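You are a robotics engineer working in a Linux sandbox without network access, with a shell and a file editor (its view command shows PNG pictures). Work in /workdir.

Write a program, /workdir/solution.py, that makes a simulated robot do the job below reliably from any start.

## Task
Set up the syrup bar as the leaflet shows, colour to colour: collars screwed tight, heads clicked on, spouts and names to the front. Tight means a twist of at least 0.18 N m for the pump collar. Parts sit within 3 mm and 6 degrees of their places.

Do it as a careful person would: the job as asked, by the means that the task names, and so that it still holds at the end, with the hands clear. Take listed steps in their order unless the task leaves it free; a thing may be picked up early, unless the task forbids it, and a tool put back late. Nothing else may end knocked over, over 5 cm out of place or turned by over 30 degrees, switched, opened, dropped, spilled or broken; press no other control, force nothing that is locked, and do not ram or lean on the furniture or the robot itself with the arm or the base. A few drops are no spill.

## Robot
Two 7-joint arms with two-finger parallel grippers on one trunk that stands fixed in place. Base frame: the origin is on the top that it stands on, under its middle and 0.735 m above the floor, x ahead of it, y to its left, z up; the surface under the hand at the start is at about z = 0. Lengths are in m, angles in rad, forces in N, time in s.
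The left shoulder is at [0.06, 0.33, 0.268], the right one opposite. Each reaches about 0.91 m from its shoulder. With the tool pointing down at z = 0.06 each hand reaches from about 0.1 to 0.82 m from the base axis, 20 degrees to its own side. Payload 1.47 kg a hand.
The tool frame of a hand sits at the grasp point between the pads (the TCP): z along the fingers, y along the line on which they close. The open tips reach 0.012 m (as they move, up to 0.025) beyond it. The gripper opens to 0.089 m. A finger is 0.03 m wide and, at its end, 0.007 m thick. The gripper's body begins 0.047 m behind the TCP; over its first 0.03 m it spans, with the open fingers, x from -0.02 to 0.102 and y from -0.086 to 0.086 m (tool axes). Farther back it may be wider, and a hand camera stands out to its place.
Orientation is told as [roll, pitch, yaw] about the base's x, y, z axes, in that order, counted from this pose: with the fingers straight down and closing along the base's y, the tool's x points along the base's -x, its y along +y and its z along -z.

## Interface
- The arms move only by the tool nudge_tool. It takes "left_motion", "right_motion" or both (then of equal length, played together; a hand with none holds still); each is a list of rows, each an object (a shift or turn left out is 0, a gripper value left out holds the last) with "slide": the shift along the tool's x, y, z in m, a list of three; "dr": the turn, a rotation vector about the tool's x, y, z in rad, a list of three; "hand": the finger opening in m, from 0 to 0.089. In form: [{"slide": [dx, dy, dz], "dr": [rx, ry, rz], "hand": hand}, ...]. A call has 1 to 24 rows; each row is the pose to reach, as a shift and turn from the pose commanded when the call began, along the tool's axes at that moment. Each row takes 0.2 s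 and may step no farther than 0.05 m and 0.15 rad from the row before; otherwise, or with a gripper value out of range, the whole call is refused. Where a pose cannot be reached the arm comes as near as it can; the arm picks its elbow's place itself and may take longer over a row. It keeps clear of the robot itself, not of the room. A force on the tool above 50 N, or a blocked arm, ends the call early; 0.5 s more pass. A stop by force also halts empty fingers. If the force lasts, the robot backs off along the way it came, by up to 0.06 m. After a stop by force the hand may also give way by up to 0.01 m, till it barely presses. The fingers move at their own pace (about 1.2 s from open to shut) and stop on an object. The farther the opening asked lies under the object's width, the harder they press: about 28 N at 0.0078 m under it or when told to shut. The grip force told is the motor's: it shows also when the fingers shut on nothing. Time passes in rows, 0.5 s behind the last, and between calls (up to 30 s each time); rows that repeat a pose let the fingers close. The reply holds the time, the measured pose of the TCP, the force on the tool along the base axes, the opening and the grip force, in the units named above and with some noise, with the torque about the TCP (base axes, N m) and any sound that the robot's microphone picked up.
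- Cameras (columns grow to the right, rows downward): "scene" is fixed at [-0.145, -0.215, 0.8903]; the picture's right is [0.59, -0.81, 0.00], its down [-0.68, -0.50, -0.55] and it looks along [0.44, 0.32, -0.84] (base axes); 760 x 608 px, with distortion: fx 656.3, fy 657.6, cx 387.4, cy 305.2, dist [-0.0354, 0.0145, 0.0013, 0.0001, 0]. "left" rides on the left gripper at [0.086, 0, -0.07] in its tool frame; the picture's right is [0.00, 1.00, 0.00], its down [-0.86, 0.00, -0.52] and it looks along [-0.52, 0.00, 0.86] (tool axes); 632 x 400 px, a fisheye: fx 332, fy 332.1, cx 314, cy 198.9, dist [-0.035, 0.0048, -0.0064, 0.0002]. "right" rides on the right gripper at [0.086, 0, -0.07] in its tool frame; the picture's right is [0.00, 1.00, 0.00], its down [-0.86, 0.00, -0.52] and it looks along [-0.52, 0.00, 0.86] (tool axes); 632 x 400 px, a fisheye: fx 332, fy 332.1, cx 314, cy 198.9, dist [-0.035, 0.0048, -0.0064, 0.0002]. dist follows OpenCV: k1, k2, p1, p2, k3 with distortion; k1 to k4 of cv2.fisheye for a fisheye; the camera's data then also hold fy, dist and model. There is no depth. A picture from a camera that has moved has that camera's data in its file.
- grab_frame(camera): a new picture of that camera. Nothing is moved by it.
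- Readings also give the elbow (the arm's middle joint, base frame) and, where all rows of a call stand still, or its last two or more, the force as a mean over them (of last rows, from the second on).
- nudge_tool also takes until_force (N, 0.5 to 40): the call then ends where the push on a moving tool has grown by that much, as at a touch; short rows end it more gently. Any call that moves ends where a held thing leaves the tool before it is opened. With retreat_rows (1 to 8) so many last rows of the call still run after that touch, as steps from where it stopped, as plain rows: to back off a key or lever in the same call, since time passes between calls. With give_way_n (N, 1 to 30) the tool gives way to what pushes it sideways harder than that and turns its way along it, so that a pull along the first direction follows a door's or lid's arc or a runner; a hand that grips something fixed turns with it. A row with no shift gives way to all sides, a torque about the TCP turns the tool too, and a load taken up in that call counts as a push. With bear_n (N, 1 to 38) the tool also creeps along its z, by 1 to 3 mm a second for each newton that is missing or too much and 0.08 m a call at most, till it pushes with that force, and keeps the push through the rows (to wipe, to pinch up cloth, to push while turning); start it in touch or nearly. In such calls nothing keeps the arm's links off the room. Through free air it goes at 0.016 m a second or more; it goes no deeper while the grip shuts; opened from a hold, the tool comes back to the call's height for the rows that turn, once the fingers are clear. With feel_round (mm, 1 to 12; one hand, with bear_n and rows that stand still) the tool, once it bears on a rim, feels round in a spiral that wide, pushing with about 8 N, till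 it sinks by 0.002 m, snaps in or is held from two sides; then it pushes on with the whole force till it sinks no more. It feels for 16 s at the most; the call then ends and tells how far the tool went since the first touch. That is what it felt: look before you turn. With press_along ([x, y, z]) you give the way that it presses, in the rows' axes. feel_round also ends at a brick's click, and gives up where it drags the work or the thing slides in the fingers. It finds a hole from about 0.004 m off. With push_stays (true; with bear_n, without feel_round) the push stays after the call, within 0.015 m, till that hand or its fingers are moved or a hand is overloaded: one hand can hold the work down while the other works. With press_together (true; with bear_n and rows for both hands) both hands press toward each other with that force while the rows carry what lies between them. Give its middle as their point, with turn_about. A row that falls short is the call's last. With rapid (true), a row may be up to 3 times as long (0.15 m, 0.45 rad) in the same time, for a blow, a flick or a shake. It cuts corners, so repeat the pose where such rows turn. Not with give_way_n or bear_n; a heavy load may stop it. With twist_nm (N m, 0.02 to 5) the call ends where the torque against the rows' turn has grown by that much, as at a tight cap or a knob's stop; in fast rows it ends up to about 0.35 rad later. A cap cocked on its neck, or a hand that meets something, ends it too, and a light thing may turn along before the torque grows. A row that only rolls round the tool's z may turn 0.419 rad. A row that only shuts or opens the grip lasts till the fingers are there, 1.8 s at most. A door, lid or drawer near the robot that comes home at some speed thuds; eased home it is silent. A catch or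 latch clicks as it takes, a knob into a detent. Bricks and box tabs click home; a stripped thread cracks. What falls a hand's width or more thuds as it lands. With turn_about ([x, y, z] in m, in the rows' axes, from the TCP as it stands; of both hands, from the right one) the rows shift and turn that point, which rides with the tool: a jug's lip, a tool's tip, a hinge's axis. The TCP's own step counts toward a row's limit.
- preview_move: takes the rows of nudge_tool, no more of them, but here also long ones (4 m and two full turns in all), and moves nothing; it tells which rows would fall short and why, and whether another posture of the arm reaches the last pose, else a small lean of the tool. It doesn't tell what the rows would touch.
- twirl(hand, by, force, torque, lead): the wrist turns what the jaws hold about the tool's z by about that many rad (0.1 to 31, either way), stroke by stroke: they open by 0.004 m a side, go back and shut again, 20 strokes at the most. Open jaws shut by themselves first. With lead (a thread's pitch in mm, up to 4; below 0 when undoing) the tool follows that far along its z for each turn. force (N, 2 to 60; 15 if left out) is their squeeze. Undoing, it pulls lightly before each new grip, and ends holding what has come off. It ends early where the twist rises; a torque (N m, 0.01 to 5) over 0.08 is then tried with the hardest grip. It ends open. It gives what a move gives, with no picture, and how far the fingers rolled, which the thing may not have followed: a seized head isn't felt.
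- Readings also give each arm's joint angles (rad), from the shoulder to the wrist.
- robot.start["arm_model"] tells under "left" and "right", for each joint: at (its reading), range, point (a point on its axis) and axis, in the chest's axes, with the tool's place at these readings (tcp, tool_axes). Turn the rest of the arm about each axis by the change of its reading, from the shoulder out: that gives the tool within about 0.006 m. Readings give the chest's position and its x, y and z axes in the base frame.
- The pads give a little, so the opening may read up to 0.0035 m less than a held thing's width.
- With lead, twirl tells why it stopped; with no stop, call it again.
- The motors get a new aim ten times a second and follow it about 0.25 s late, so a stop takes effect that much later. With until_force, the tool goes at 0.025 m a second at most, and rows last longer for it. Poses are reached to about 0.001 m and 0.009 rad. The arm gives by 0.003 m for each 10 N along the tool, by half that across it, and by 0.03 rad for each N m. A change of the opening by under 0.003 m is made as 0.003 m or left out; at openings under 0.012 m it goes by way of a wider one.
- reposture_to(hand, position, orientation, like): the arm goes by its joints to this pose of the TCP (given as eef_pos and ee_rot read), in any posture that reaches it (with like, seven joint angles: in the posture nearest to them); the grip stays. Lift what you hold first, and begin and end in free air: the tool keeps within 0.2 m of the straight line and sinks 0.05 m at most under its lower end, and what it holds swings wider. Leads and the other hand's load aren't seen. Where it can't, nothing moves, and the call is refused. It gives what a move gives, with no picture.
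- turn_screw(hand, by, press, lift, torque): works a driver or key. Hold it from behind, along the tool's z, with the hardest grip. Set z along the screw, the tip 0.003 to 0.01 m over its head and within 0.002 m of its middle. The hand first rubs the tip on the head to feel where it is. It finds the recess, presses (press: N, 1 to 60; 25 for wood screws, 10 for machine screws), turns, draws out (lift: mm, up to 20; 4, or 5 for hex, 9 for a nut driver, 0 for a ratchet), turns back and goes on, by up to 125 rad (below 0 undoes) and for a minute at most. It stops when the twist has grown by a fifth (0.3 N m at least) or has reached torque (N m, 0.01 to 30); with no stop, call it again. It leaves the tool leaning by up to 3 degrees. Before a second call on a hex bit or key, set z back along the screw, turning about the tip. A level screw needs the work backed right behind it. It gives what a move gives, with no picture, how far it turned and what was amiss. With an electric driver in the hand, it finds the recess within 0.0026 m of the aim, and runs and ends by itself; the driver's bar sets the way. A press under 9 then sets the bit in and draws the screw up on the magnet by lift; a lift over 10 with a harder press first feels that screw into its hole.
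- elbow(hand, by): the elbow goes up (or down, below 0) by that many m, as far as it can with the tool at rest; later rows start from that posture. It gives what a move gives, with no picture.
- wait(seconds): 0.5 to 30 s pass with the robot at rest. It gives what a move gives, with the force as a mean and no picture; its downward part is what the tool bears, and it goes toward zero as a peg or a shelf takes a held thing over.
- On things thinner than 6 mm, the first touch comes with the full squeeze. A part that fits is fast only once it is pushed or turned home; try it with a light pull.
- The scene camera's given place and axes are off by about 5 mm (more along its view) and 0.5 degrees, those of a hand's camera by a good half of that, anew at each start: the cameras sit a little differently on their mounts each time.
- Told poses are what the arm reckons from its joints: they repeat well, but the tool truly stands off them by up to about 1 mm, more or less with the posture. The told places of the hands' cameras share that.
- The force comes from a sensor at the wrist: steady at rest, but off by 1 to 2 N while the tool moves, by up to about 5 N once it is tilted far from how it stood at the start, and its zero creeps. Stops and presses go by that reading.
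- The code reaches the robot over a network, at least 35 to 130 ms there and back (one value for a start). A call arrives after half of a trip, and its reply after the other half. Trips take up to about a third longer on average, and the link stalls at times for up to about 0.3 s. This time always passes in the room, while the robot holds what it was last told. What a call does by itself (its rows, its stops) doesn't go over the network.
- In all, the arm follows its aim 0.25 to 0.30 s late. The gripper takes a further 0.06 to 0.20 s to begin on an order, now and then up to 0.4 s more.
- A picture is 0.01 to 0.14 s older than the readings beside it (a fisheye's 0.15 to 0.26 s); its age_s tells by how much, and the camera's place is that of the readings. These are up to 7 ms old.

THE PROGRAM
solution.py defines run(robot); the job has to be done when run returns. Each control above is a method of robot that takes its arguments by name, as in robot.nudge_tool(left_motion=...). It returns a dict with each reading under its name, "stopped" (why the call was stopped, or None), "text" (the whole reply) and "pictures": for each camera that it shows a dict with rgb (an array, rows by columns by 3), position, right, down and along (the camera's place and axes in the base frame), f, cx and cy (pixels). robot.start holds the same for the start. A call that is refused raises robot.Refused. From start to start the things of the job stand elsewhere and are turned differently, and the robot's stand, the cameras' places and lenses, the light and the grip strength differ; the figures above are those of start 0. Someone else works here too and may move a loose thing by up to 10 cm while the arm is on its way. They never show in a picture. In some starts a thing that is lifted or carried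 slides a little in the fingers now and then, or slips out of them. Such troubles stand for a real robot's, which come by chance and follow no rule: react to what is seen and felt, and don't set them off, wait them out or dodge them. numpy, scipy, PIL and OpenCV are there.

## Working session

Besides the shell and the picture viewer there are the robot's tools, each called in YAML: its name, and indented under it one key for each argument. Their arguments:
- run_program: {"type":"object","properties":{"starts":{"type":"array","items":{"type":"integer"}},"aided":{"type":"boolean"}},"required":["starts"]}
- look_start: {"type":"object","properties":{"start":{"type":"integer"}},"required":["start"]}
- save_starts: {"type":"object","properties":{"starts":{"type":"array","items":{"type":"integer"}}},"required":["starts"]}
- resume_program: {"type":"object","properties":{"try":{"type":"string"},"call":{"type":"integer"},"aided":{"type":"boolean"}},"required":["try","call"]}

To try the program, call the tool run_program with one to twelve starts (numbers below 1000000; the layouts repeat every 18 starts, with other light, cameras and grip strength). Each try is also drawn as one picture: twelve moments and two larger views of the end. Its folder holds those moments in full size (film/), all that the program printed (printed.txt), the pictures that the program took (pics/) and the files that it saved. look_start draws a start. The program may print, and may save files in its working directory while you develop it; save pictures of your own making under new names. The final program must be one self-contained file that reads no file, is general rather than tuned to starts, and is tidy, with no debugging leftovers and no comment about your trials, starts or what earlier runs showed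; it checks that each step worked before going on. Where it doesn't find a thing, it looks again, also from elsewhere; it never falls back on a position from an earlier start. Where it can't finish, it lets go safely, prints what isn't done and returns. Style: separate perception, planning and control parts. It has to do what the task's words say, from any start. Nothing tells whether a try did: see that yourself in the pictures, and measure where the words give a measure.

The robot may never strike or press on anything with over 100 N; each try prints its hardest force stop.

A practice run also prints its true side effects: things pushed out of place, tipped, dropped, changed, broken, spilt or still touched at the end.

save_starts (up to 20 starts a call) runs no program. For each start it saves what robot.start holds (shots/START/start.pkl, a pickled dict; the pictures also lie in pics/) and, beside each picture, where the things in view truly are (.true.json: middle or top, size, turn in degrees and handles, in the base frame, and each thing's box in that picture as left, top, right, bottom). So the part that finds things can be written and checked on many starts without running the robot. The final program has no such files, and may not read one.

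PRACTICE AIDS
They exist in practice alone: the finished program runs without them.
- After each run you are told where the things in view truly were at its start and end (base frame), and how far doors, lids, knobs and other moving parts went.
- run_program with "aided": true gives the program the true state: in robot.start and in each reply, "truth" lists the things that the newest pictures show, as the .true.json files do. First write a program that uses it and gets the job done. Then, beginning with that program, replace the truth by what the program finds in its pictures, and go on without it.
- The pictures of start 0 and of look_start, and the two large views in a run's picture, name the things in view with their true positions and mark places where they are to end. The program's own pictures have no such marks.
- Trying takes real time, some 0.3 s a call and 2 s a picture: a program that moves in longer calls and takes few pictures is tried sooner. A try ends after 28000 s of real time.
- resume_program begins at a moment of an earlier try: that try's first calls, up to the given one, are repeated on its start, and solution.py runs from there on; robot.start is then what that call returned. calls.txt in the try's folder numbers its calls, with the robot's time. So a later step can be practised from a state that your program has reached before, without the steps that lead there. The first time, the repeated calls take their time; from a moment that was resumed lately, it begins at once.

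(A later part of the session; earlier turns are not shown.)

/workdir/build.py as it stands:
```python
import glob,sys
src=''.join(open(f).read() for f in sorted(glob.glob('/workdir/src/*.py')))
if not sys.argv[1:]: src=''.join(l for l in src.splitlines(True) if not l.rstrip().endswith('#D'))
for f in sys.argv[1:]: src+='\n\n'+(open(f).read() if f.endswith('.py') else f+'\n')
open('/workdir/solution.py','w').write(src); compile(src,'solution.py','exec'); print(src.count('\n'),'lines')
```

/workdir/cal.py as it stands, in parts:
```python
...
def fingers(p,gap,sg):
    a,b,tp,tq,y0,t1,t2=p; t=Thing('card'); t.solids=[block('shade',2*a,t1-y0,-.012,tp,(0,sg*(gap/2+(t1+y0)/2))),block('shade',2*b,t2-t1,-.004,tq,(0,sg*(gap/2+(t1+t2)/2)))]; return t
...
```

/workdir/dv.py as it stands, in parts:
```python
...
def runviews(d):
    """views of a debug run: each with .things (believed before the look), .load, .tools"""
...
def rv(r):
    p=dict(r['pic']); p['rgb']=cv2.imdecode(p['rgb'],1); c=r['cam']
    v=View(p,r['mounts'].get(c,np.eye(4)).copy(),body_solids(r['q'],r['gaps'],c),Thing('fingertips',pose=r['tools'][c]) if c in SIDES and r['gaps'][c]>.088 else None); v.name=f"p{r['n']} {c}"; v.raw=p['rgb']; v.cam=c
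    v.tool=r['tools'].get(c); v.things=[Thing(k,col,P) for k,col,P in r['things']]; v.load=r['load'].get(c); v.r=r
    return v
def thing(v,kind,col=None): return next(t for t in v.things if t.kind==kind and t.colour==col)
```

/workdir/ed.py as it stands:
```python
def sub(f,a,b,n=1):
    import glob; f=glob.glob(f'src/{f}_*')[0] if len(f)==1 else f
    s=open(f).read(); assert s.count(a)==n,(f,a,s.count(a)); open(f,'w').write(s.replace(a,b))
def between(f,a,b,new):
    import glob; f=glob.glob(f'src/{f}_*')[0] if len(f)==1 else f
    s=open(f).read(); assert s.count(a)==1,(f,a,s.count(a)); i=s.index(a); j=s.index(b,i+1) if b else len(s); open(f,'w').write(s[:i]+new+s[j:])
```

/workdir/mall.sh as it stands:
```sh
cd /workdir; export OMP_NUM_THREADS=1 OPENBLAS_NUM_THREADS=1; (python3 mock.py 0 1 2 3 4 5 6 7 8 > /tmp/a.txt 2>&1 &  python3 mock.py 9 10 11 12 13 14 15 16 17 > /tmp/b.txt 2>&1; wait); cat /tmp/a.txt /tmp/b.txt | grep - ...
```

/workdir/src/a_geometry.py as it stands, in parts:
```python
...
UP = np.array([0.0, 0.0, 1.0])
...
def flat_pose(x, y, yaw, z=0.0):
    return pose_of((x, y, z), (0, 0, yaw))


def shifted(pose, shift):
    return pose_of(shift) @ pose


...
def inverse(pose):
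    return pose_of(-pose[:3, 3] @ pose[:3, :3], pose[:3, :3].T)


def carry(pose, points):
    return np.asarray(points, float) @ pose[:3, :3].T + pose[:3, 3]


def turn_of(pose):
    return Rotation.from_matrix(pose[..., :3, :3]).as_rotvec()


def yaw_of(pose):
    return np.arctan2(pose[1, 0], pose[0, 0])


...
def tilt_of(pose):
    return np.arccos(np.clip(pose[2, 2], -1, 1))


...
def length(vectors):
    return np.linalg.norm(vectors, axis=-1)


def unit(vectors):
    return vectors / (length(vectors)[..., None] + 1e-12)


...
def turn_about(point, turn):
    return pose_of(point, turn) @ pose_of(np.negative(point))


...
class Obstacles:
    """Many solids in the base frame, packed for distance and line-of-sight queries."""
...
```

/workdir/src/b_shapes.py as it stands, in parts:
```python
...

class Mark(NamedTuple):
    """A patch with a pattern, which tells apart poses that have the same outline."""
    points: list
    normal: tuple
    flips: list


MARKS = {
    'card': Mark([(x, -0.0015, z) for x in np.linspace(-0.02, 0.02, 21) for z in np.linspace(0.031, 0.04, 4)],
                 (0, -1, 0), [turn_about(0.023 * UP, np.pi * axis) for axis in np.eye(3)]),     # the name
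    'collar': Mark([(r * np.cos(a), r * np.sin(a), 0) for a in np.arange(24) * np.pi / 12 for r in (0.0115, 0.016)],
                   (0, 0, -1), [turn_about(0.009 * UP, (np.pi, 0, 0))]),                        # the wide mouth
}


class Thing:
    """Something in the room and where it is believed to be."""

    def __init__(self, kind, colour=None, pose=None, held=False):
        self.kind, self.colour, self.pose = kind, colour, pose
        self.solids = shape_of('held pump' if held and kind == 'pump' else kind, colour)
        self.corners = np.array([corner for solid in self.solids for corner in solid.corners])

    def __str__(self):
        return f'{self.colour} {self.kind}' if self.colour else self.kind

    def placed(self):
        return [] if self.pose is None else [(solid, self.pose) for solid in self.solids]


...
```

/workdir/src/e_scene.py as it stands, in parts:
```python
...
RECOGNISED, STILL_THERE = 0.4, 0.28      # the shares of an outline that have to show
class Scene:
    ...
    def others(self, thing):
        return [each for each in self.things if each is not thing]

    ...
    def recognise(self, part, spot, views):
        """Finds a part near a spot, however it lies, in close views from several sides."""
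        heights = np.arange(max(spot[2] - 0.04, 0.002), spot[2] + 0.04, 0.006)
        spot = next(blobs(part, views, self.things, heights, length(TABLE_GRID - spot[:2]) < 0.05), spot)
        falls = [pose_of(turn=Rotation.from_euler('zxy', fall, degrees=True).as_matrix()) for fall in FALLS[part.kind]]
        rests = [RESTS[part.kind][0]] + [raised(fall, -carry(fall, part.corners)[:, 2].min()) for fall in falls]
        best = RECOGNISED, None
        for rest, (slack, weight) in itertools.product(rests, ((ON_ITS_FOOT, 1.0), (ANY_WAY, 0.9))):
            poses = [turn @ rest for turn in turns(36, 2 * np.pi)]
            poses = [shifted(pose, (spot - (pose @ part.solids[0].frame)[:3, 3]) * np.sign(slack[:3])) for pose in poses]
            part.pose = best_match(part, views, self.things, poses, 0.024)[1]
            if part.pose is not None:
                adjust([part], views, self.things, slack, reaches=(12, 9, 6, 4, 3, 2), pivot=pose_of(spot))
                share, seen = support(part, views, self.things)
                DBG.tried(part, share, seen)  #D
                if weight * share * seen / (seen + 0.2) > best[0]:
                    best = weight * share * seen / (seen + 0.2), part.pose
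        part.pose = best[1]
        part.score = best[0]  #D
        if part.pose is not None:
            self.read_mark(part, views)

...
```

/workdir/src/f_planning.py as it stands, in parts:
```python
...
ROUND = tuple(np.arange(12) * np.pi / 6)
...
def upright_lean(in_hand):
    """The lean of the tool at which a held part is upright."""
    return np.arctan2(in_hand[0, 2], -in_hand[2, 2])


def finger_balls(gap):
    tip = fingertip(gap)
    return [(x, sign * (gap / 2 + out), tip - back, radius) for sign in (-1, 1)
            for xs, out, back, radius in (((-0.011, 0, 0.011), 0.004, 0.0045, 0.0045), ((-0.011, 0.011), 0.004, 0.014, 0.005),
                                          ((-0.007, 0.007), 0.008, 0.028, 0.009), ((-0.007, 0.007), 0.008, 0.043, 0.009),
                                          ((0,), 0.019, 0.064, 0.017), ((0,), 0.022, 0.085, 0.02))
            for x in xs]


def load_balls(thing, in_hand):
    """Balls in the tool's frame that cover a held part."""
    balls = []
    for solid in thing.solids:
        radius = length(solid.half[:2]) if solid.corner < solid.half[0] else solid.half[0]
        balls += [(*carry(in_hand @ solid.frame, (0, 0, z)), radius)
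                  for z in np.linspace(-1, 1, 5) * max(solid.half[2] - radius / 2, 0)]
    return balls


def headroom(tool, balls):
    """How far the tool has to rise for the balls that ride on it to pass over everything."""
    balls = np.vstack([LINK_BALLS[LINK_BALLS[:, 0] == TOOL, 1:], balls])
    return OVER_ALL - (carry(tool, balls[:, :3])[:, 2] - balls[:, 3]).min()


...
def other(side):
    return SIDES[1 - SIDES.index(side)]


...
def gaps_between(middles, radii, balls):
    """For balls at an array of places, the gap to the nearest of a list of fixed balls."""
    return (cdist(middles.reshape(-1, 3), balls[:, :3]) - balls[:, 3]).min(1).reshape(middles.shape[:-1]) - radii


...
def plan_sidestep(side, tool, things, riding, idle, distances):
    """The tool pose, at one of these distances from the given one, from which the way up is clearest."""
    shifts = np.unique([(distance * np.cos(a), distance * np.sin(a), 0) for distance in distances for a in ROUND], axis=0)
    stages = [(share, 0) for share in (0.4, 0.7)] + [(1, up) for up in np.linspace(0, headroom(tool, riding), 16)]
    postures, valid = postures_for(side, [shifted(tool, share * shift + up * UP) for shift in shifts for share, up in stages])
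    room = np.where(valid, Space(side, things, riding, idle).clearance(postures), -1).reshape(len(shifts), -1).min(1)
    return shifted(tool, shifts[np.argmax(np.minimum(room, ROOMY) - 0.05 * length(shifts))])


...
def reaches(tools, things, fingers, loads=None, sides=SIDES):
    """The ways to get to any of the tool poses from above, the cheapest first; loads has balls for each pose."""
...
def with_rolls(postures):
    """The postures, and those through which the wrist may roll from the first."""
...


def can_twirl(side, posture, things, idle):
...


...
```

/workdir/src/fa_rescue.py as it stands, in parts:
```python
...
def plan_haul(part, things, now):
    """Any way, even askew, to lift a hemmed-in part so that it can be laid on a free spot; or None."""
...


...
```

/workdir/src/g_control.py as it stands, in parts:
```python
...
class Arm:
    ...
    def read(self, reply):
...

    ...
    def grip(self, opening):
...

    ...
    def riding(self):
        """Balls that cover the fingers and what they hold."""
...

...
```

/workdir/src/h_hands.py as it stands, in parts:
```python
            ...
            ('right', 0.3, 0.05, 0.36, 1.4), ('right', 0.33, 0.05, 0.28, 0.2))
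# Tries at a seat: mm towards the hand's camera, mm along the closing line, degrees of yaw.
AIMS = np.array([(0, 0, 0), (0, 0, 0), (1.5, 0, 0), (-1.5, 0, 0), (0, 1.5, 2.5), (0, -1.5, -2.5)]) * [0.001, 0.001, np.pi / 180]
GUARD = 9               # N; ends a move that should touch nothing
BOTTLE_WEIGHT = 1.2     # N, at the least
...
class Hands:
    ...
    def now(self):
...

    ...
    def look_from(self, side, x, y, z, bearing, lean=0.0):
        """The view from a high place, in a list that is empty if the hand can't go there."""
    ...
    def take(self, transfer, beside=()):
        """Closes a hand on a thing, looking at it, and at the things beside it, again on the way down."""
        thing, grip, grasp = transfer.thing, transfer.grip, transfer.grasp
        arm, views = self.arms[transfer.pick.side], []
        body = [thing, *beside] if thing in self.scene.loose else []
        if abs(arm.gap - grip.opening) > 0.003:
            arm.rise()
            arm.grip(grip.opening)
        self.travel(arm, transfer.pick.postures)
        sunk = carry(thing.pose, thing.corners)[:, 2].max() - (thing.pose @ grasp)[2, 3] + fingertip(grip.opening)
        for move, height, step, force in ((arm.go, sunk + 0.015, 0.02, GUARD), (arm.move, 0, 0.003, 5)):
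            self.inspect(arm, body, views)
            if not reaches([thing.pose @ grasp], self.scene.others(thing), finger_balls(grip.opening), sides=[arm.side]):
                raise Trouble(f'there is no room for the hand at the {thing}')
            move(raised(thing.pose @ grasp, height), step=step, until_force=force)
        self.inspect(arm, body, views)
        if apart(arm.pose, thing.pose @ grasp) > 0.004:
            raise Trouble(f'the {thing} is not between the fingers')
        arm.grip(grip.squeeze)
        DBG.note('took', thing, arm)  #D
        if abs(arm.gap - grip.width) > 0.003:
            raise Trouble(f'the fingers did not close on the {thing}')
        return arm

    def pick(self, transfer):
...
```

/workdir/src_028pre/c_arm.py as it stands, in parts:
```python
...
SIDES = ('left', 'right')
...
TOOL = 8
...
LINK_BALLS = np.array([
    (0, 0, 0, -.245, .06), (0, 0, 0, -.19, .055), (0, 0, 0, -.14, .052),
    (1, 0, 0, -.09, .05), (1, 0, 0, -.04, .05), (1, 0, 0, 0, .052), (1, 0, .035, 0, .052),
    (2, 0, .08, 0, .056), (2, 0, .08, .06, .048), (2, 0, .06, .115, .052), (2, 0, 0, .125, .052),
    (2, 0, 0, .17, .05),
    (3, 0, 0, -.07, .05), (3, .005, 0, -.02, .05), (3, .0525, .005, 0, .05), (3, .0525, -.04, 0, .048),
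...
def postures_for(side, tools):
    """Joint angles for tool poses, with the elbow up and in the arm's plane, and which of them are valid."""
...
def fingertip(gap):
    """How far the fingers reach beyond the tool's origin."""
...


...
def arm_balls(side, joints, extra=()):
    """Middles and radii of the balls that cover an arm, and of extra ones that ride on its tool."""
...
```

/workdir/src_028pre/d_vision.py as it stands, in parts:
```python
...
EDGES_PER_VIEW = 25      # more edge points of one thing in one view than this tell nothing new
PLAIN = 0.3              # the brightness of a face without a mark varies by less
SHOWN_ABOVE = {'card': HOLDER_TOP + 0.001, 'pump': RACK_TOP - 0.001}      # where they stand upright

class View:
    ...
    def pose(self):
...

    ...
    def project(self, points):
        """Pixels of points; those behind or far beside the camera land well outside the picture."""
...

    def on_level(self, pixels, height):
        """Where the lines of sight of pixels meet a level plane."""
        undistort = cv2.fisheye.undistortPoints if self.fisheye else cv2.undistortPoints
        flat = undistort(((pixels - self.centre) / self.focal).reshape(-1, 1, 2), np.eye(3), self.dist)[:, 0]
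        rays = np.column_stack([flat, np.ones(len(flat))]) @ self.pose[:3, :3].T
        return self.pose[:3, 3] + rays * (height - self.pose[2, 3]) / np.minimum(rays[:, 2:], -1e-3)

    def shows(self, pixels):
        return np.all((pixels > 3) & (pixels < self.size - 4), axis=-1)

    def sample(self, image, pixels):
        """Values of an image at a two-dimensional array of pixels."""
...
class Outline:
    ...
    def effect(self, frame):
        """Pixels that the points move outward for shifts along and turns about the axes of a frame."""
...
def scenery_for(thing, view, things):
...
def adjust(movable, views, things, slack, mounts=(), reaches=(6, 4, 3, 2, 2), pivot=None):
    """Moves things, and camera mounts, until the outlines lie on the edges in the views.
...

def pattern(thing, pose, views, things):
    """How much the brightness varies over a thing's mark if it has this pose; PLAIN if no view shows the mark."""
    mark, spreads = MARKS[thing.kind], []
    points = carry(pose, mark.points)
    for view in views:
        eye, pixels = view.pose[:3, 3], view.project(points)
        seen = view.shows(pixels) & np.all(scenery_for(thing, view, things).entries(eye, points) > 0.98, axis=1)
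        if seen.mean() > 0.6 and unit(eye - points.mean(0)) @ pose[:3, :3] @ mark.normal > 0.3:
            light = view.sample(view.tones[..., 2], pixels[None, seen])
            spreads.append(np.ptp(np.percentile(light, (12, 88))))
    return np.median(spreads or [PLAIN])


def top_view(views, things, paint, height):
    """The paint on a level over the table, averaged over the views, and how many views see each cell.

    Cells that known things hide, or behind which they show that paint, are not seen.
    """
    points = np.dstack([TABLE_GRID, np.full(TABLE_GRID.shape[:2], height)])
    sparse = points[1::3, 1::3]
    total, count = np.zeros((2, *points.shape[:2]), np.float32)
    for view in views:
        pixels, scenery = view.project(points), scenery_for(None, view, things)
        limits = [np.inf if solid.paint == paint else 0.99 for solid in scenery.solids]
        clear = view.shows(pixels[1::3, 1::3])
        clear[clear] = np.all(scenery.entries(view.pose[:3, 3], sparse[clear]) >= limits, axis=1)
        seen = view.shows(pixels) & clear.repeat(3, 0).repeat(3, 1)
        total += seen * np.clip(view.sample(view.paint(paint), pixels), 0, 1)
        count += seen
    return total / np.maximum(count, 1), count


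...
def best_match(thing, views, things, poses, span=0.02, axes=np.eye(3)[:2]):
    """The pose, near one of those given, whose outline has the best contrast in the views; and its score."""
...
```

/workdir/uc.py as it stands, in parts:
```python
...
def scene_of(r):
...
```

```bash
cd /workdir && cp -r src src_030pre && cat > x2.py <<'EOF'
from ed import *
between('b','class Mark(NamedTuple):','class Thing:','''class Mark(NamedTuple):
    """A patch with a pattern, which tells apart poses that have the same outline."""
    points: list        # rows of points across the pattern
    normal: tuple
    plain: float        # along the rows, the brightness of a face without the mark varies by less
    flips: list


MARKS = {
    # the name
    'card': Mark([[(x, -0.0015, z) for x in np.linspace(-0.02, 0.02, 21)] for z in np.linspace(0.031, 0.04, 4)],
                 (0, -1, 0), 0.12, [turn_about(0.023 * UP, np.pi * axis) for axis in np.eye(3)]),
    # the wide mouth
    'collar': Mark([[(r * np.cos(a), r * np.sin(a), 0) for r in (0.0115, 0.016)] for a in np.arange(24) * np.pi / 12],
                   (0, 0, -1), 0.22, [turn_about(0.009 * UP, (np.pi, 0, 0))]),
}


''')
between('d','def pattern(','def top_view','''def pattern(thing, pose, views, things):
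    """How much the brightness varies over a thing's mark if it has this pose; midway if no view shows the mark."""
    mark, spreads = MARKS[thing.kind], []
    points = carry(pose, mark.points)
    for view in views:
        eye, pixels = view.pose[:3, 3], view.project(points)
        entries = scenery_for(thing, view, things).entries(eye, points.reshape(-1, 3))
        seen = view.shows(pixels) & np.all(entries > 0.98, axis=1).reshape(points.shape[:2])
        if seen.mean() > 0.6 and unit(eye - points.mean((0, 1))) @ pose[:3, :3] @ mark.normal > 0.3:
            light = np.log(view.sample(view.rgb, pixels).mean(2) + 8)
            spreads.append(np.ptp(np.percentile((light - cv2.blur(light, (7, 1)))[seen], (12, 88))))
    return np.median(spreads or [mark.plain])


''')
sub('d',"PLAIN = 0.3              # the brightness of a face without a mark varies by less\n","")
EOF
python3 x2.py && python3 build.py && grep -h -A1 "marks" runs/02[4-8]*/log.txt | grep -c found
cat > x.py <<'EOF'
from uc import *
import collections
for d in sorted(glob.glob('runs/02[4-8]*')):
    L=open(d+'/log.txt').read().split('\n'); todo=[]
    for i,l in enumerate(L):
        m=re.match(r' *\d+ p(\d+) +marks (\w+) (\w+) (.*)',l)
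        if m and 'found' in L[i+1]:
            spot=np.array(re.findall(rf'spot {m[2]} {m[3]} \[(.*?)\]','\n'.join(L[:i]))[-1].split(),float)
            todo.append((int(m[1]),m[2],m[3],m[4],spot,L[i+1].split('err')[-1]))
    if not todo: continue
    R={r['n']:r for r in runviews(d[5:])}
    for n,col,kind,old,spot,tr in todo:
        S=scene_of(R[n]); p=S.parts[kind][col]; V=[rv(R[k]) for k in (n-2,n-1,n)]
        S.recognise(p,spot,V)
        if p.pose is None: print(d,n,p,'none'); continue
        vals=[pattern(p,P,V,S.things) for P in [p.pose]+[p.pose@f for f in MARKS[kind].flips]]
        print(d[5:],n,p,'old',old,'new',np.round(vals,2),f'yaw {np.degrees(yaw_of(p.pose)):.0f} tilt {np.degrees(tilt_of(p.pose)):.0f}',tr.split(']')[-1],flush=True)
EOF
timeout 570 python3 x.py
```

```text
2291 lines
69Traceback (most recent call last):
  File "/workdir/x.py", line 4, in <module>
    L=open(d+'/log.txt').read().split('\n'); todo=[]
      ~~~~^^^^^^^^^^^^^^
FileNotFoundError: [Errno 2] No such file or directory: 'runs/024_start0/log.txt'
```

```bash
cd /workdir && sed -i "s/runs\/02\[4-8\]\*/runs\/02[5-8]*/" x.py && timeout 575 python3 x.py 2>&1 | cut -c1-150
```

```text
026_start10 51 yellow card old [0.2  0.06 0.2  0.06] new [0.12 0.01 0.12 0.02] yaw 104 tilt 90  true -76.0 90
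026_start10 54 red card old [0.2  0.23 0.2  0.96] new [0.41 0.12 0.02 0.12] yaw -95 tilt 90  true -95.0 90
026_start10 89 red collar old [0.2  0.07] new [0.22 0.03] yaw 62 tilt 0  true -82.0 0
026_start10 92 green collar old [0.2  1.35] new [1.48 0.22] yaw 50 tilt 180  true 88.0 180
026_start11 51 yellow card old [0.2  0.09 0.2  0.08] new [0.12 0.02 0.12 0.03] yaw -78 tilt 90  true -78.0 90
026_start11 54 red card old [0.2  0.2  0.2  0.11] new [0.12 0.03 0.12 0.03] yaw 82 tilt 74  true -99.0 106
026_start11 86 red collar old [0.2  1.57] new [1.7  0.22] yaw 11 tilt 180  true 105.0 180
026_start11 89 green collar old [0.2  0.09] new [0.22 0.04] yaw 81 tilt 0  true -76.0 0
026_start12 49 yellow card old [0.2  0.56 0.2  0.08] new [0.49 0.12 0.01 0.12] yaw -85 tilt 90  true -84.0 90
026_start12 52 red card old [0.2  1.06 0.2  0.14] new [0.41 0.12 0.01 0.12] yaw -83 tilt 90  true -83.0 90
026_start12 81 yellow collar old [0.2  1.47] new [1.55 0.22] yaw 10 tilt 180  true 85.0 180
026_start12 84 red collar old [0.2  0.13] new [0.22 0.17] yaw -84 tilt 90  true 97.0 90
026_start13 51 red card old [0.2  0.28 0.2  0.92] new [0.43 0.12 0.01 0.12] yaw -82 tilt 90  true -82.0 90
026_start13 54 green card old [0.2  0.03 0.2  0.05] new [0.12 0.01 0.12 0.01] yaw 88 tilt 65  true -91.0 116
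026_start13 91 yellow collar old [0.2  0.36] new [0.44 0.22] yaw -144 tilt 90  true -144.0 90
026_start13 94 green collar old [0.2  0.96] new [0.93 0.22] yaw 45 tilt 90  true 46.0 90
026_start14 49 yellow card old [0.2  0.05 0.2  0.05] new [0.12 0.01 0.12 0.01] yaw -84 tilt 90  true -84.0 90
026_start14 52 red card old [0.2  0.84 0.2  0.08] new [0.43 0.12 0.02 0.12] yaw -151 tilt 90  true -151.0 90
026_start14 81 red collar old [0.64 0.2 ] new [0.71 0.2 ] yaw -65 tilt 90  true -65.0 90
026_start14 84 green collar old [0.2 1.3] new [1.43 0.22] yaw 40 tilt 180  true -55.0 180
026_start9 48 yellow card old [0.2  0.16 0.2  0.07] new [0.12 0.02 0.12 0.01] yaw -94 tilt 90  true -94.0 90
026_start9 51 red card old [0.2  0.1  0.2  0.09] new [0.12 0.03 0.12 0.04] yaw 5 tilt 90  true 5.0 90
026_start9 86 yellow collar old [0.2  0.11] new [0.22 0.03] yaw 58 tilt 0  true -98.0 0
026_start9 89 red collar old [0.2  1.34] new [1.52 0.22] yaw 80 tilt 180  true -55.0 156
027_start1 184 green collar old [0.3  0.42] new [0.47 0.22] yaw -46 tilt 90  true 135.0 90
027_start1 196 green collar old [0.3  0.17] new [0.35 0.22] yaw -45 tilt 90  true 135.0 90
027_start1 208 green collar old [0.39 0.3 ] new [0.5  0.22] yaw -52 tilt 90  true 135.0 90
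027_start12 181 red collar old [0.3  1.18] new [1.2  0.22] yaw 114 tilt 140  true -26.0 138
027_start12 275 green card old [0.3  0.1  0.3  0.05] new [0.12 0.01 0.12 0.01] yaw 86 tilt 65  true 87.0 69
027_start13 109 yellow collar old [0.3  1.31] new [1.12 0.22] yaw -0 tilt 180  true 58.0 180
027_start13 122 yellow collar old [0.3 1.3] new [1.36 0.22] yaw 40 tilt 180  true 58.0 180
027_start13 135 yellow collar old [0.3  1.41] new [1.41 0.22] yaw 1 tilt 180  true 58.0 180
027_start13 148 yellow collar old [0.3  1.18] new [1.21 0.22] yaw 30 tilt 180  true 58.0 180
027_start13 161 yellow collar old [0.3  1.47] new [1.46 0.22] yaw 70 tilt 180  true 58.0 180
027_start13 174 yellow collar old [0.3  1.37] new [1.4  0.22] yaw 70 tilt 180  true 58.0 180
027_start13 187 yellow collar old [0.3  1.39] new [1.47 0.22] yaw 40 tilt 180  true 58.0 180
027_start13 272 green card old [0.3  0.12 0.3  0.39] new [0.47 0.12 0.05 0.12] yaw -91 tilt 0  true -91.0 1
027_start13 289 green card old [0.3  0.08 0.3  0.12] new [0.12 0.02 0.12 0.03] yaw 88 tilt 90  true 88.0 90
027_start13 317 green card old [0.3  0.09 0.3  0.13] new [0.12 0.02 0.12 0.02] yaw 91 tilt 90  true 91.0 90
027_start13 334 red card old [0.3  0.13 0.3  0.87] new [0.44 0.12 0.01 0.12] yaw -60 tilt 90  true -60.0 90
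027_start15 178 red collar old [0.3  1.29] new [1.38 0.22] yaw 61 tilt 180  true 99.0 180
027_start15 204 red collar old [0.3  1.33] new [1.37 0.22] yaw 61 tilt 180  true 93.0 180
027_start15 263 green card old [0.3  0.08 0.3  0.1 ] new [0.12 0.03 0.12 0.04] yaw -102 tilt 90  true 78.0 90
027_start15 292 green card old [0.3  0.09 0.3  0.1 ] new [0.12 0.03 0.12 0.03] yaw -102 tilt 90  true 78.0 90
027_start15 309 red card old [0.3  0.15 0.3  0.8 ] new [0.49 0.12 0.03 0.12] yaw -73 tilt 90  true -73.0 90
027_start3 94 yellow collar old [0.3 1.4] new [1.53 0.22] yaw 31 tilt 180  true -65.0 180
027_start3 230 green card old [0.3  0.39 0.3  0.12] new [0.54 0.12 0.03 0.12] yaw -74 tilt 90  true -74.0 90
027_start3 260 green card old [0.3  0.37 0.3  0.13] new [0.52 0.12 0.03 0.12] yaw -74 tilt 90  true -74.0 90
027_start6 88 yellow collar old [0.3  1.43] new [1.61 0.22] yaw 71 tilt 180  true -168.0 180
027_start6 225 red card old [0.3  0.92 0.3  0.07] new [0.36 0.12 0.01 0.12] yaw -105 tilt 90  true -105.0 90
027_start6 243 red card old [0.3  0.94 0.3  0.07] new [0.33 0.12 0.01 0.12] yaw -105 tilt 90  true -105.0 90
027_start6 265 red card old [0.3  0.1  0.3  0.09] new [0.12 0.02 0.12 0.01] yaw 10 tilt 90  true -170.0 90
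027_start8 88 red collar old [0.3  0.09] new [0.22 0.02] yaw 20 tilt 0  true -75.0 0
027_start8 141 green card old [0.3  0.04 0.3  0.05] new [0.12 0.01 0.12 0.02] yaw -169 tilt 90  true -169.0 90
027_start8 170 green card old [0.3  0.05 0.3  0.04] new [0.12 0.01 0.12 0.02] yaw -169 tilt 90  true -169.0 90
027_start8 187 red card old [0.3  0.06 0.3  0.09] new [0.12 0.02 0.12 0.02] yaw 1 tilt 90  true -179.0 90
027_start8 201 red card old [0.3  0.06 0.3  0.1 ] new [0.12 0.02 0.12 0.02] yaw 1 tilt 90  true -179.0 90
027_start8 215 red card old [0.3  0.1  0.3  0.21] new [0.12 0.02 0.12 0.02] yaw 1 tilt 90  true -179.0 90
027_start8 229 red card old [0.3  0.07 0.3  0.08] new [0.12 0.02 0.12 0.02] yaw 0 tilt 90  true -179.0 90
027_start8 243 red card old [0.3  0.06 0.3  0.1 ] new [0.12 0.03 0.12 0.02] yaw 1 tilt 90  true -179.0 90
027_start8 257 red card old [0.3  0.06 0.3  0.1 ] new [0.12 0.02 0.12 0.02] yaw -179 tilt 90  true -179.0 90
027_start9 172 red collar old [0.3 1.3] new [1.45 0.22] yaw 30 tilt 180  true 75.0 180
027_start9 241 green card old [0.3  0.42 0.3  0.11] new [0.53 0.12 0.04 0.12] yaw -21 tilt 90  true -21.0 90
027_start9 331 green card old [0.3  0.14 0.3  0.09] new [0.12 0.03 0.12 0.02] yaw 91 tilt 0  true 92.0 1
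027_start9 353 green card old [0.3  0.08 0.3  0.44] new [0.45 0.12 0.02 0.12] yaw 91 tilt 90  true 91.0 90
027_start9 370 red card old [0.3  0.1  0.3  0.09] new [0.12 0.03 0.12 0.03] yaw -45 tilt 90  true 135.0 90
028_start180 132 yellow card old [0.26 0.13 0.3  0.06] new [0.18 0.04 0.12 0.02] yaw -87 tilt 7  true -86.0 7
028_start180 174 green card old [0.04 0.26 0.3  0.32] new [0.43 0.12 0.04 0.03] yaw -86 tilt 15  true -86.0 15
028_start187 85 red collar old [0.3  1.42] new [1.42 0.22] yaw 31 tilt 180  true 106.0 180
```

```bash
cd /workdir && python3 - <<'EOF'
from ed import *
sub('b','(0, -1, 0), 0.12,','(0, -1, 0), 0.1,')
sub('b','(0, 0, -1), 0.22,','(0, 0, -1), 0.27,')
EOF
python3 build.py && cat > lint.py <<'EOF'
import ast,re,collections
s=open('solution.py').read(); T=ast.parse(s)
used=collections.Counter(re.findall(r'[A-Za-z_]\w*',s))
for n in ast.walk(T):
    if isinstance(n,(ast.FunctionDef,ast.ClassDef)) and used[n.name]<2: print('unused',n.name)
    if isinstance(n,ast.FunctionDef):
        loads={m.id for m in ast.walk(n) if isinstance(m,ast.Name) and isinstance(m.ctx,ast.Load)}
        st={m.id for m in ast.walk(n) if isinstance(m,ast.Name) and isinstance(m.ctx,ast.Store)}|{a.arg for a in n.args.args}
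        if st-loads-{'_','self'}: print('unused local',n.name,st-loads-{'_','self'})
for n in T.body:
    if isinstance(n,ast.Assign):
        for m in ast.walk(n):
            if isinstance(m,ast.Name) and isinstance(m.ctx,ast.Store) and used[m.id]<2: print('unused',m.id)
for i,l in enumerate(s.split('\n'),1):
    if len(l)>120: print(i,len(l),l)
print('DBG' in s)
EOF
python3 lint.py
```

```text
2291 lines
unused __str__
unused on_level
228 132                 for width, thick, y, back, tip in ((0.0276, 0.002, 0.0453, -0.012, 0.0096), (0.029, 0.006, 0.0493, -0.004, 0.0107))]
385 121         step = (effect @ np.linalg.solve(effect.transpose(0, 2, 1) @ effect + 1e-5 * np.eye(6), miss[..., None]))[..., 0]
442 123     'yellow': lambda rg, gb, light: np.interp(gb - 1.5 * np.maximum(np.abs(rg) - 0.17, 0), (-0.2, 0.1, 0.3), (-0.6, 0, 1)),
616 121     return Obstacles(view.robot_solids + [placed for other in things if other is not thing for placed in other.placed()])
871 121             self.leaflet.pose = best_match(self.leaflet, views, [], [flat_pose(*anchor) for anchor in anchors], 0.048)[1]
873 124             adjust([self.leaflet], [view for view in views if view.fisheye], [], (0.02, 0.02, 0, 0, 0, 0.1), reaches=(8, 4))
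938 121             poses = [shifted(pose, (spot - (pose @ part.solids[0].frame)[:3, 3]) * np.sign(slack[:3])) for pose in poses]
1131 122     return carry(tool, [(x, y * (gap / 2 + 0.007), fingertip(gap)) for x in (-0.015, 0.015) for y in (-1, 1)])[:, 2].min()
1156 126             for xs, out, back, radius in (((-0.011, 0, 0.011), 0.004, 0.0045, 0.0045), ((-0.011, 0.011), 0.004, 0.014, 0.005),
1157 121                                           ((-0.007, 0.007), 0.008, 0.028, 0.009), ((-0.007, 0.007), 0.008, 0.043, 0.009),
1296 122     shifts = np.unique([(distance * np.cos(a), distance * np.sin(a), 0) for distance in distances for a in ROUND], axis=0)
1298 126     postures, valid = postures_for(side, [shifted(tool, share * shift + up * UP) for shift in shifts for share, up in stages])
1351 121     ways = reaches([seat @ flat_pose(0, 0, fit) @ inverse(in_hand) for fit in grip.fits], things, fingers, loads, [side])
1378 133     rolling = [way._replace(postures=with_rolls(way.postures)) for way in ways if can_twirl(way.side, way.postures[0], things, None)]
1395 123     rim = np.array(list(itertools.product(np.linspace(-1, 1, 21), np.linspace(-1, 1, 9), (0.2, 1)))) * thing.corners.max(0)
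1562 121         left, right = (np.column_stack(arm_balls(side, postures[side][k, 0]))[LINK_BALLS[:, 0] < TOOL] for side in SIDES)
1738 128 AIMS = np.array([(0, 0, 0), (0, 0, 0), (1.5, 0, 0), (-1.5, 0, 0), (0, 1.5, 2.5), (0, -1.5, -2.5)]) * [0.001, 0.001, np.pi / 180]
1774 121         tool = plan_sidestep(arm.side, arm.pose, self.scene.things, arm.riding(), self.now()[other(arm.side)], distances)
1895 126         self.look_from(arm.side, 0.28, -0.08 * towards, 0.38, 0.7 * towards, np.clip(upright_lean(hold.in_hand), -0.55, 0.55))
1920 121             if not reaches([thing.pose @ grasp], self.scene.others(thing), finger_balls(grip.opening), sides=[arm.side]):
1976 129             if length(turn_of(inverse(goal) @ taker.pose)) > 0.5 or gaps_between(ours[:, :3], ours[:, 3], theirs).min() < -0.001:
2187 124             transfer = (part in scene.upset or part.kind not in scene.stands) and plan_haul(part, scene.things, hands.now())
False
```

```bash
cd /workdir && grep -n "on_level" *.py | grep -v solution | cut -c1-80 | head; cat > x2.py <<'EOF'
from ed import *
between('d','    def on_level(','    def shows','')
sub('b','''                for width, thick, y, back, tip in ((0.0276, 0.002, 0.0453, -0.012, 0.0096), (0.029, 0.006, 0.0493, -0.004, 0.0107))]''',
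'''                for width, thick, y, back, tip in ((0.0276, 0.002, 0.0453, -0.012, 0.0096),
                                                   (0.029, 0.006, 0.0493, -0.004, 0.0107))]''')
sub('c','''        step = (effect @ np.linalg.solve(effect.transpose(0, 2, 1) @ effect + 1e-5 * np.eye(6), miss[..., None]))[..., 0]
''','''        damped = effect.transpose(0, 2, 1) @ effect + 1e-5 * np.eye(6)
        step = (effect @ np.linalg.solve(damped, miss[..., None]))[..., 0]
''')
sub('d','''    'yellow': lambda rg, gb, light: np.interp(gb - 1.5 * np.maximum(np.abs(rg) - 0.17, 0), (-0.2, 0.1, 0.3), (-0.6, 0, 1)),''',
'''    'yellow': lambda rg, gb, light: np.interp(
        gb - 1.5 * np.maximum(np.abs(rg) - 0.17, 0), (-0.2, 0.1, 0.3), (-0.6, 0, 1)),''')
sub('d','''    return Obstacles(view.robot_solids + [placed for other in things if other is not thing for placed in other.placed()])''',
'''    return Obstacles(view.robot_solids + [placed for each in things if each is not thing for placed in each.placed()])''')
sub('e','''            self.leaflet.pose = best_match(self.leaflet, views, [], [flat_pose(*anchor) for anchor in anchors], 0.048)[1]
        if self.leaflet.pose is not None:
            adjust([self.leaflet], [view for view in views if view.fisheye], [], (0.02, 0.02, 0, 0, 0, 0.1), reaches=(8, 4))
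''','''            poses = [flat_pose(*anchor) for anchor in anchors]
            self.leaflet.pose = best_match(self.leaflet, views, [], poses, 0.048)[1]
        if self.leaflet.pose is not None:
            hand_views = [view for view in views if view.fisheye]
            adjust([self.leaflet], hand_views, [], (0.02, 0.02, 0, 0, 0, 0.1), reaches=(8, 4))
''')
sub('e','''            poses = [shifted(pose, (spot - (pose @ part.solids[0].frame)[:3, 3]) * np.sign(slack[:3])) for pose in poses]
''','''            poses = [shifted(pose, (spot - carry(pose, middle)) * np.sign(slack[:3])) for pose in poses]
''')
sub('e','''        best = RECOGNISED, None
        for rest, (slack''','''        middle, best = part.solids[0].frame[:3, 3], (RECOGNISED, None)
        for rest, (slack''')
sub('f','''    return carry(tool, [(x, y * (gap / 2 + 0.007), fingertip(gap)) for x in (-0.015, 0.015) for y in (-1, 1)])[:, 2].min()
''','''    corners = [(x, y * (gap / 2 + 0.007), fingertip(gap)) for x in (-0.015, 0.015) for y in (-1, 1)]
    return carry(tool, corners)[:, 2].min()
''')
between('f','def finger_balls(gap):','def load_balls','''def finger_balls(gap):
    """Balls in the tool's frame that cover the fingers."""
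    rows = (((-0.011, 0, 0.011), 0.004, 0.0045, 0.0045), ((-0.011, 0.011), 0.004, 0.014, 0.005),
            ((-0.007, 0.007), 0.008, 0.028, 0.009), ((-0.007, 0.007), 0.008, 0.043, 0.009),
            ((0,), 0.019, 0.064, 0.017), ((0,), 0.022, 0.085, 0.02))
    return [(x, sign * (gap / 2 + out), fingertip(gap) - back, radius)
            for sign in (-1, 1) for xs, out, back, radius in rows for x in xs]


''')
between('f','    shifts = np.unique([(distance * np.cos(a)','    room = np.where(valid, Space','''    shifts = np.unique([(far * np.cos(a), far * np.sin(a), 0) for far in distances for a in ROUND], axis=0)
    stages = [(share, 0) for share in (0.4, 0.7)] + [(1, up) for up in np.linspace(0, headroom(tool, riding), 16)]
    tools = [shifted(tool, share * shift + up * UP) for shift in shifts for share, up in stages]
    postures, valid = postures_for(side, tools)
''')
sub('f','''    ways = reaches([seat @ flat_pose(0, 0, fit) @ inverse(in_hand) for fit in grip.fits], things, fingers, loads, [side])
''','''    tools = [seat @ flat_pose(0, 0, fit) @ inverse(in_hand) for fit in grip.fits]
    ways = reaches(tools, things, fingers, loads, [side])
''')
sub('f','''    rolling = [way._replace(postures=with_rolls(way.postures)) for way in ways if can_twirl(way.side, way.postures[0], things, None)]
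''','''    rolling = [way._replace(postures=with_rolls(way.postures)) for way in ways
               if can_twirl(way.side, way.postures[0], things, None)]
''')
sub('f','''    rim = np.array(list(itertools.product(np.linspace(-1, 1, 21), np.linspace(-1, 1, 9), (0.2, 1)))) * thing.corners.max(0)
''','''    rim = thing.corners.max(0) * list(itertools.product(np.linspace(-1, 1, 21), np.linspace(-1, 1, 9), (0.2, 1)))
''')
sub('src/fa_rescue.py','''        left, right = (np.column_stack(arm_balls(side, postures[side][k, 0]))[LINK_BALLS[:, 0] < TOOL] for side in SIDES)
''','''        left, right = (np.column_stack(arm_balls(side, postures[side][k, 0]))[LINK_BALLS[:, 0] < TOOL]
                       for side in SIDES)
''')
between('h','# Tries at a seat:','GUARD = 9','''# Tries at a seat: towards the hand's camera, along the closing line, and about the upright.
AIMS = ((0, 0, 0), (0, 0, 0), (0.0015, 0, 0), (-0.0015, 0, 0), (0, 0.0015, 0.044), (0, -0.0015, -0.044))
''')
sub('h','''        tool = plan_sidestep(arm.side, arm.pose, self.scene.things, arm.riding(), self.now()[other(arm.side)], distances)
''','''        idle = self.arms[other(arm.side)]
        tool = plan_sidestep(arm.side, arm.pose, self.scene.things, arm.riding(), idle.joints, distances)
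''')
sub('h','''        self.look_from(arm.side, 0.28, -0.08 * towards, 0.38, 0.7 * towards, np.clip(upright_lean(hold.in_hand), -0.55, 0.55))
''','''        lean = np.clip(upright_lean(hold.in_hand), -0.55, 0.55)
        self.look_from(arm.side, 0.28, -0.08 * towards, 0.38, 0.7 * towards, lean)
''')
sub('h','''            if not reaches([thing.pose @ grasp], self.scene.others(thing), finger_balls(grip.opening), sides=[arm.side]):
''','''            if not reaches([thing.pose @ grasp], self.scene.others(thing), fingers, sides=[arm.side]):
''')
sub('h','''        arm, views = self.arms[transfer.pick.side], []
''','''        arm, fingers, views = self.arms[transfer.pick.side], finger_balls(grip.opening), []
''')
sub('h','''            if length(turn_of(inverse(goal) @ taker.pose)) > 0.5 or gaps_between(ours[:, :3], ours[:, 3], theirs).min() < -0.001:
''','''            room = gaps_between(ours[:, :3], ours[:, 3], theirs).min()
            if length(turn_of(inverse(goal) @ taker.pose)) > 0.5 or room < -0.001:
''')
sub('i','''            transfer = (part in scene.upset or part.kind not in scene.stands) and plan_haul(part, scene.things, hands.now())
''','''            in_stand = part.kind in scene.stands and part not in scene.upset
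            transfer = not in_stand and plan_haul(part, scene.things, hands.now())
''')
EOF
python3 x2.py && python3 build.py && python3 lint.py && time bash mall.sh
```

```text
2298 lines
unused __str__
False
      1 0 drag caddy 0.044 0.0
      1 0 done 15 time 865 calls 385 looks 99 cpu 23 [] 
      1 1 done 15 time 886 calls 401 looks 100 cpu 15 [] caR2.2
      2 2 drag rack 0.08 0.0
      1 2 done 15 time 924 calls 409 looks 100 cpu 25 [] 
      1 3 done 15 time 807 calls 363 looks 94 cpu 13 [] boL1.9
      1 4 drag caddy 0.044 -0.0
      1 4 done 15 time 866 calls 392 looks 99 cpu 31 [] 
      1 5 drag caddy 0.0 0.45
      1 5 drag rack 0.04 -0.0
      1 5 drag rack 0.04 0.0
      1 5 done 15 time 979 calls 444 looks 105 cpu 71 [] caL2.4
      1 6 done 15 time 790 calls 356 looks 94 cpu 13 [] 
      1 7 drag caddy 0.044 0.23
      2 7 drag rack 0.08 0.0
      1 7 done 15 time 957 calls 436 looks 108 cpu 48 [] caR3.0
      1 8 done 15 time 864 calls 390 looks 97 cpu 15 [] boL2.0
      1 9 done 15 time 891 calls 392 looks 94 cpu 15 [] 
      1 10 drag rack 0.12 -0.0
      1 10 drag rack 0.12 0.0
      1 10 done 15 time 876 calls 390 looks 100 cpu 20 [] 
      1 11 drag caddy 0.0 0.45
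      2 11 drag rack 0.08 0.0
      1 11 done 15 time 931 calls 424 looks 108 cpu 36 [] 
      1 12 done 15 time 858 calls 389 looks 97 cpu 15 [] boR1.6
      1 13 done 15 time 884 calls 401 looks 100 cpu 15 [] coL1.9
      1 14 drag caddy 0.044 -0.0
      1 14 done 15 time 888 calls 397 looks 99 cpu 24 [] 
      1 15 done 15 time 837 calls 384 looks 100 cpu 14 [] 
      1 16 done 15 time 815 calls 369 looks 94 cpu 14 [] 
      1 17 drag caddy 0.0 0.23
      1 17 done 15 time 870 calls 391 looks 102 cpu 26 [] 
real	4m16.384s
user	7m14.258s
sys	0m0.657s
```

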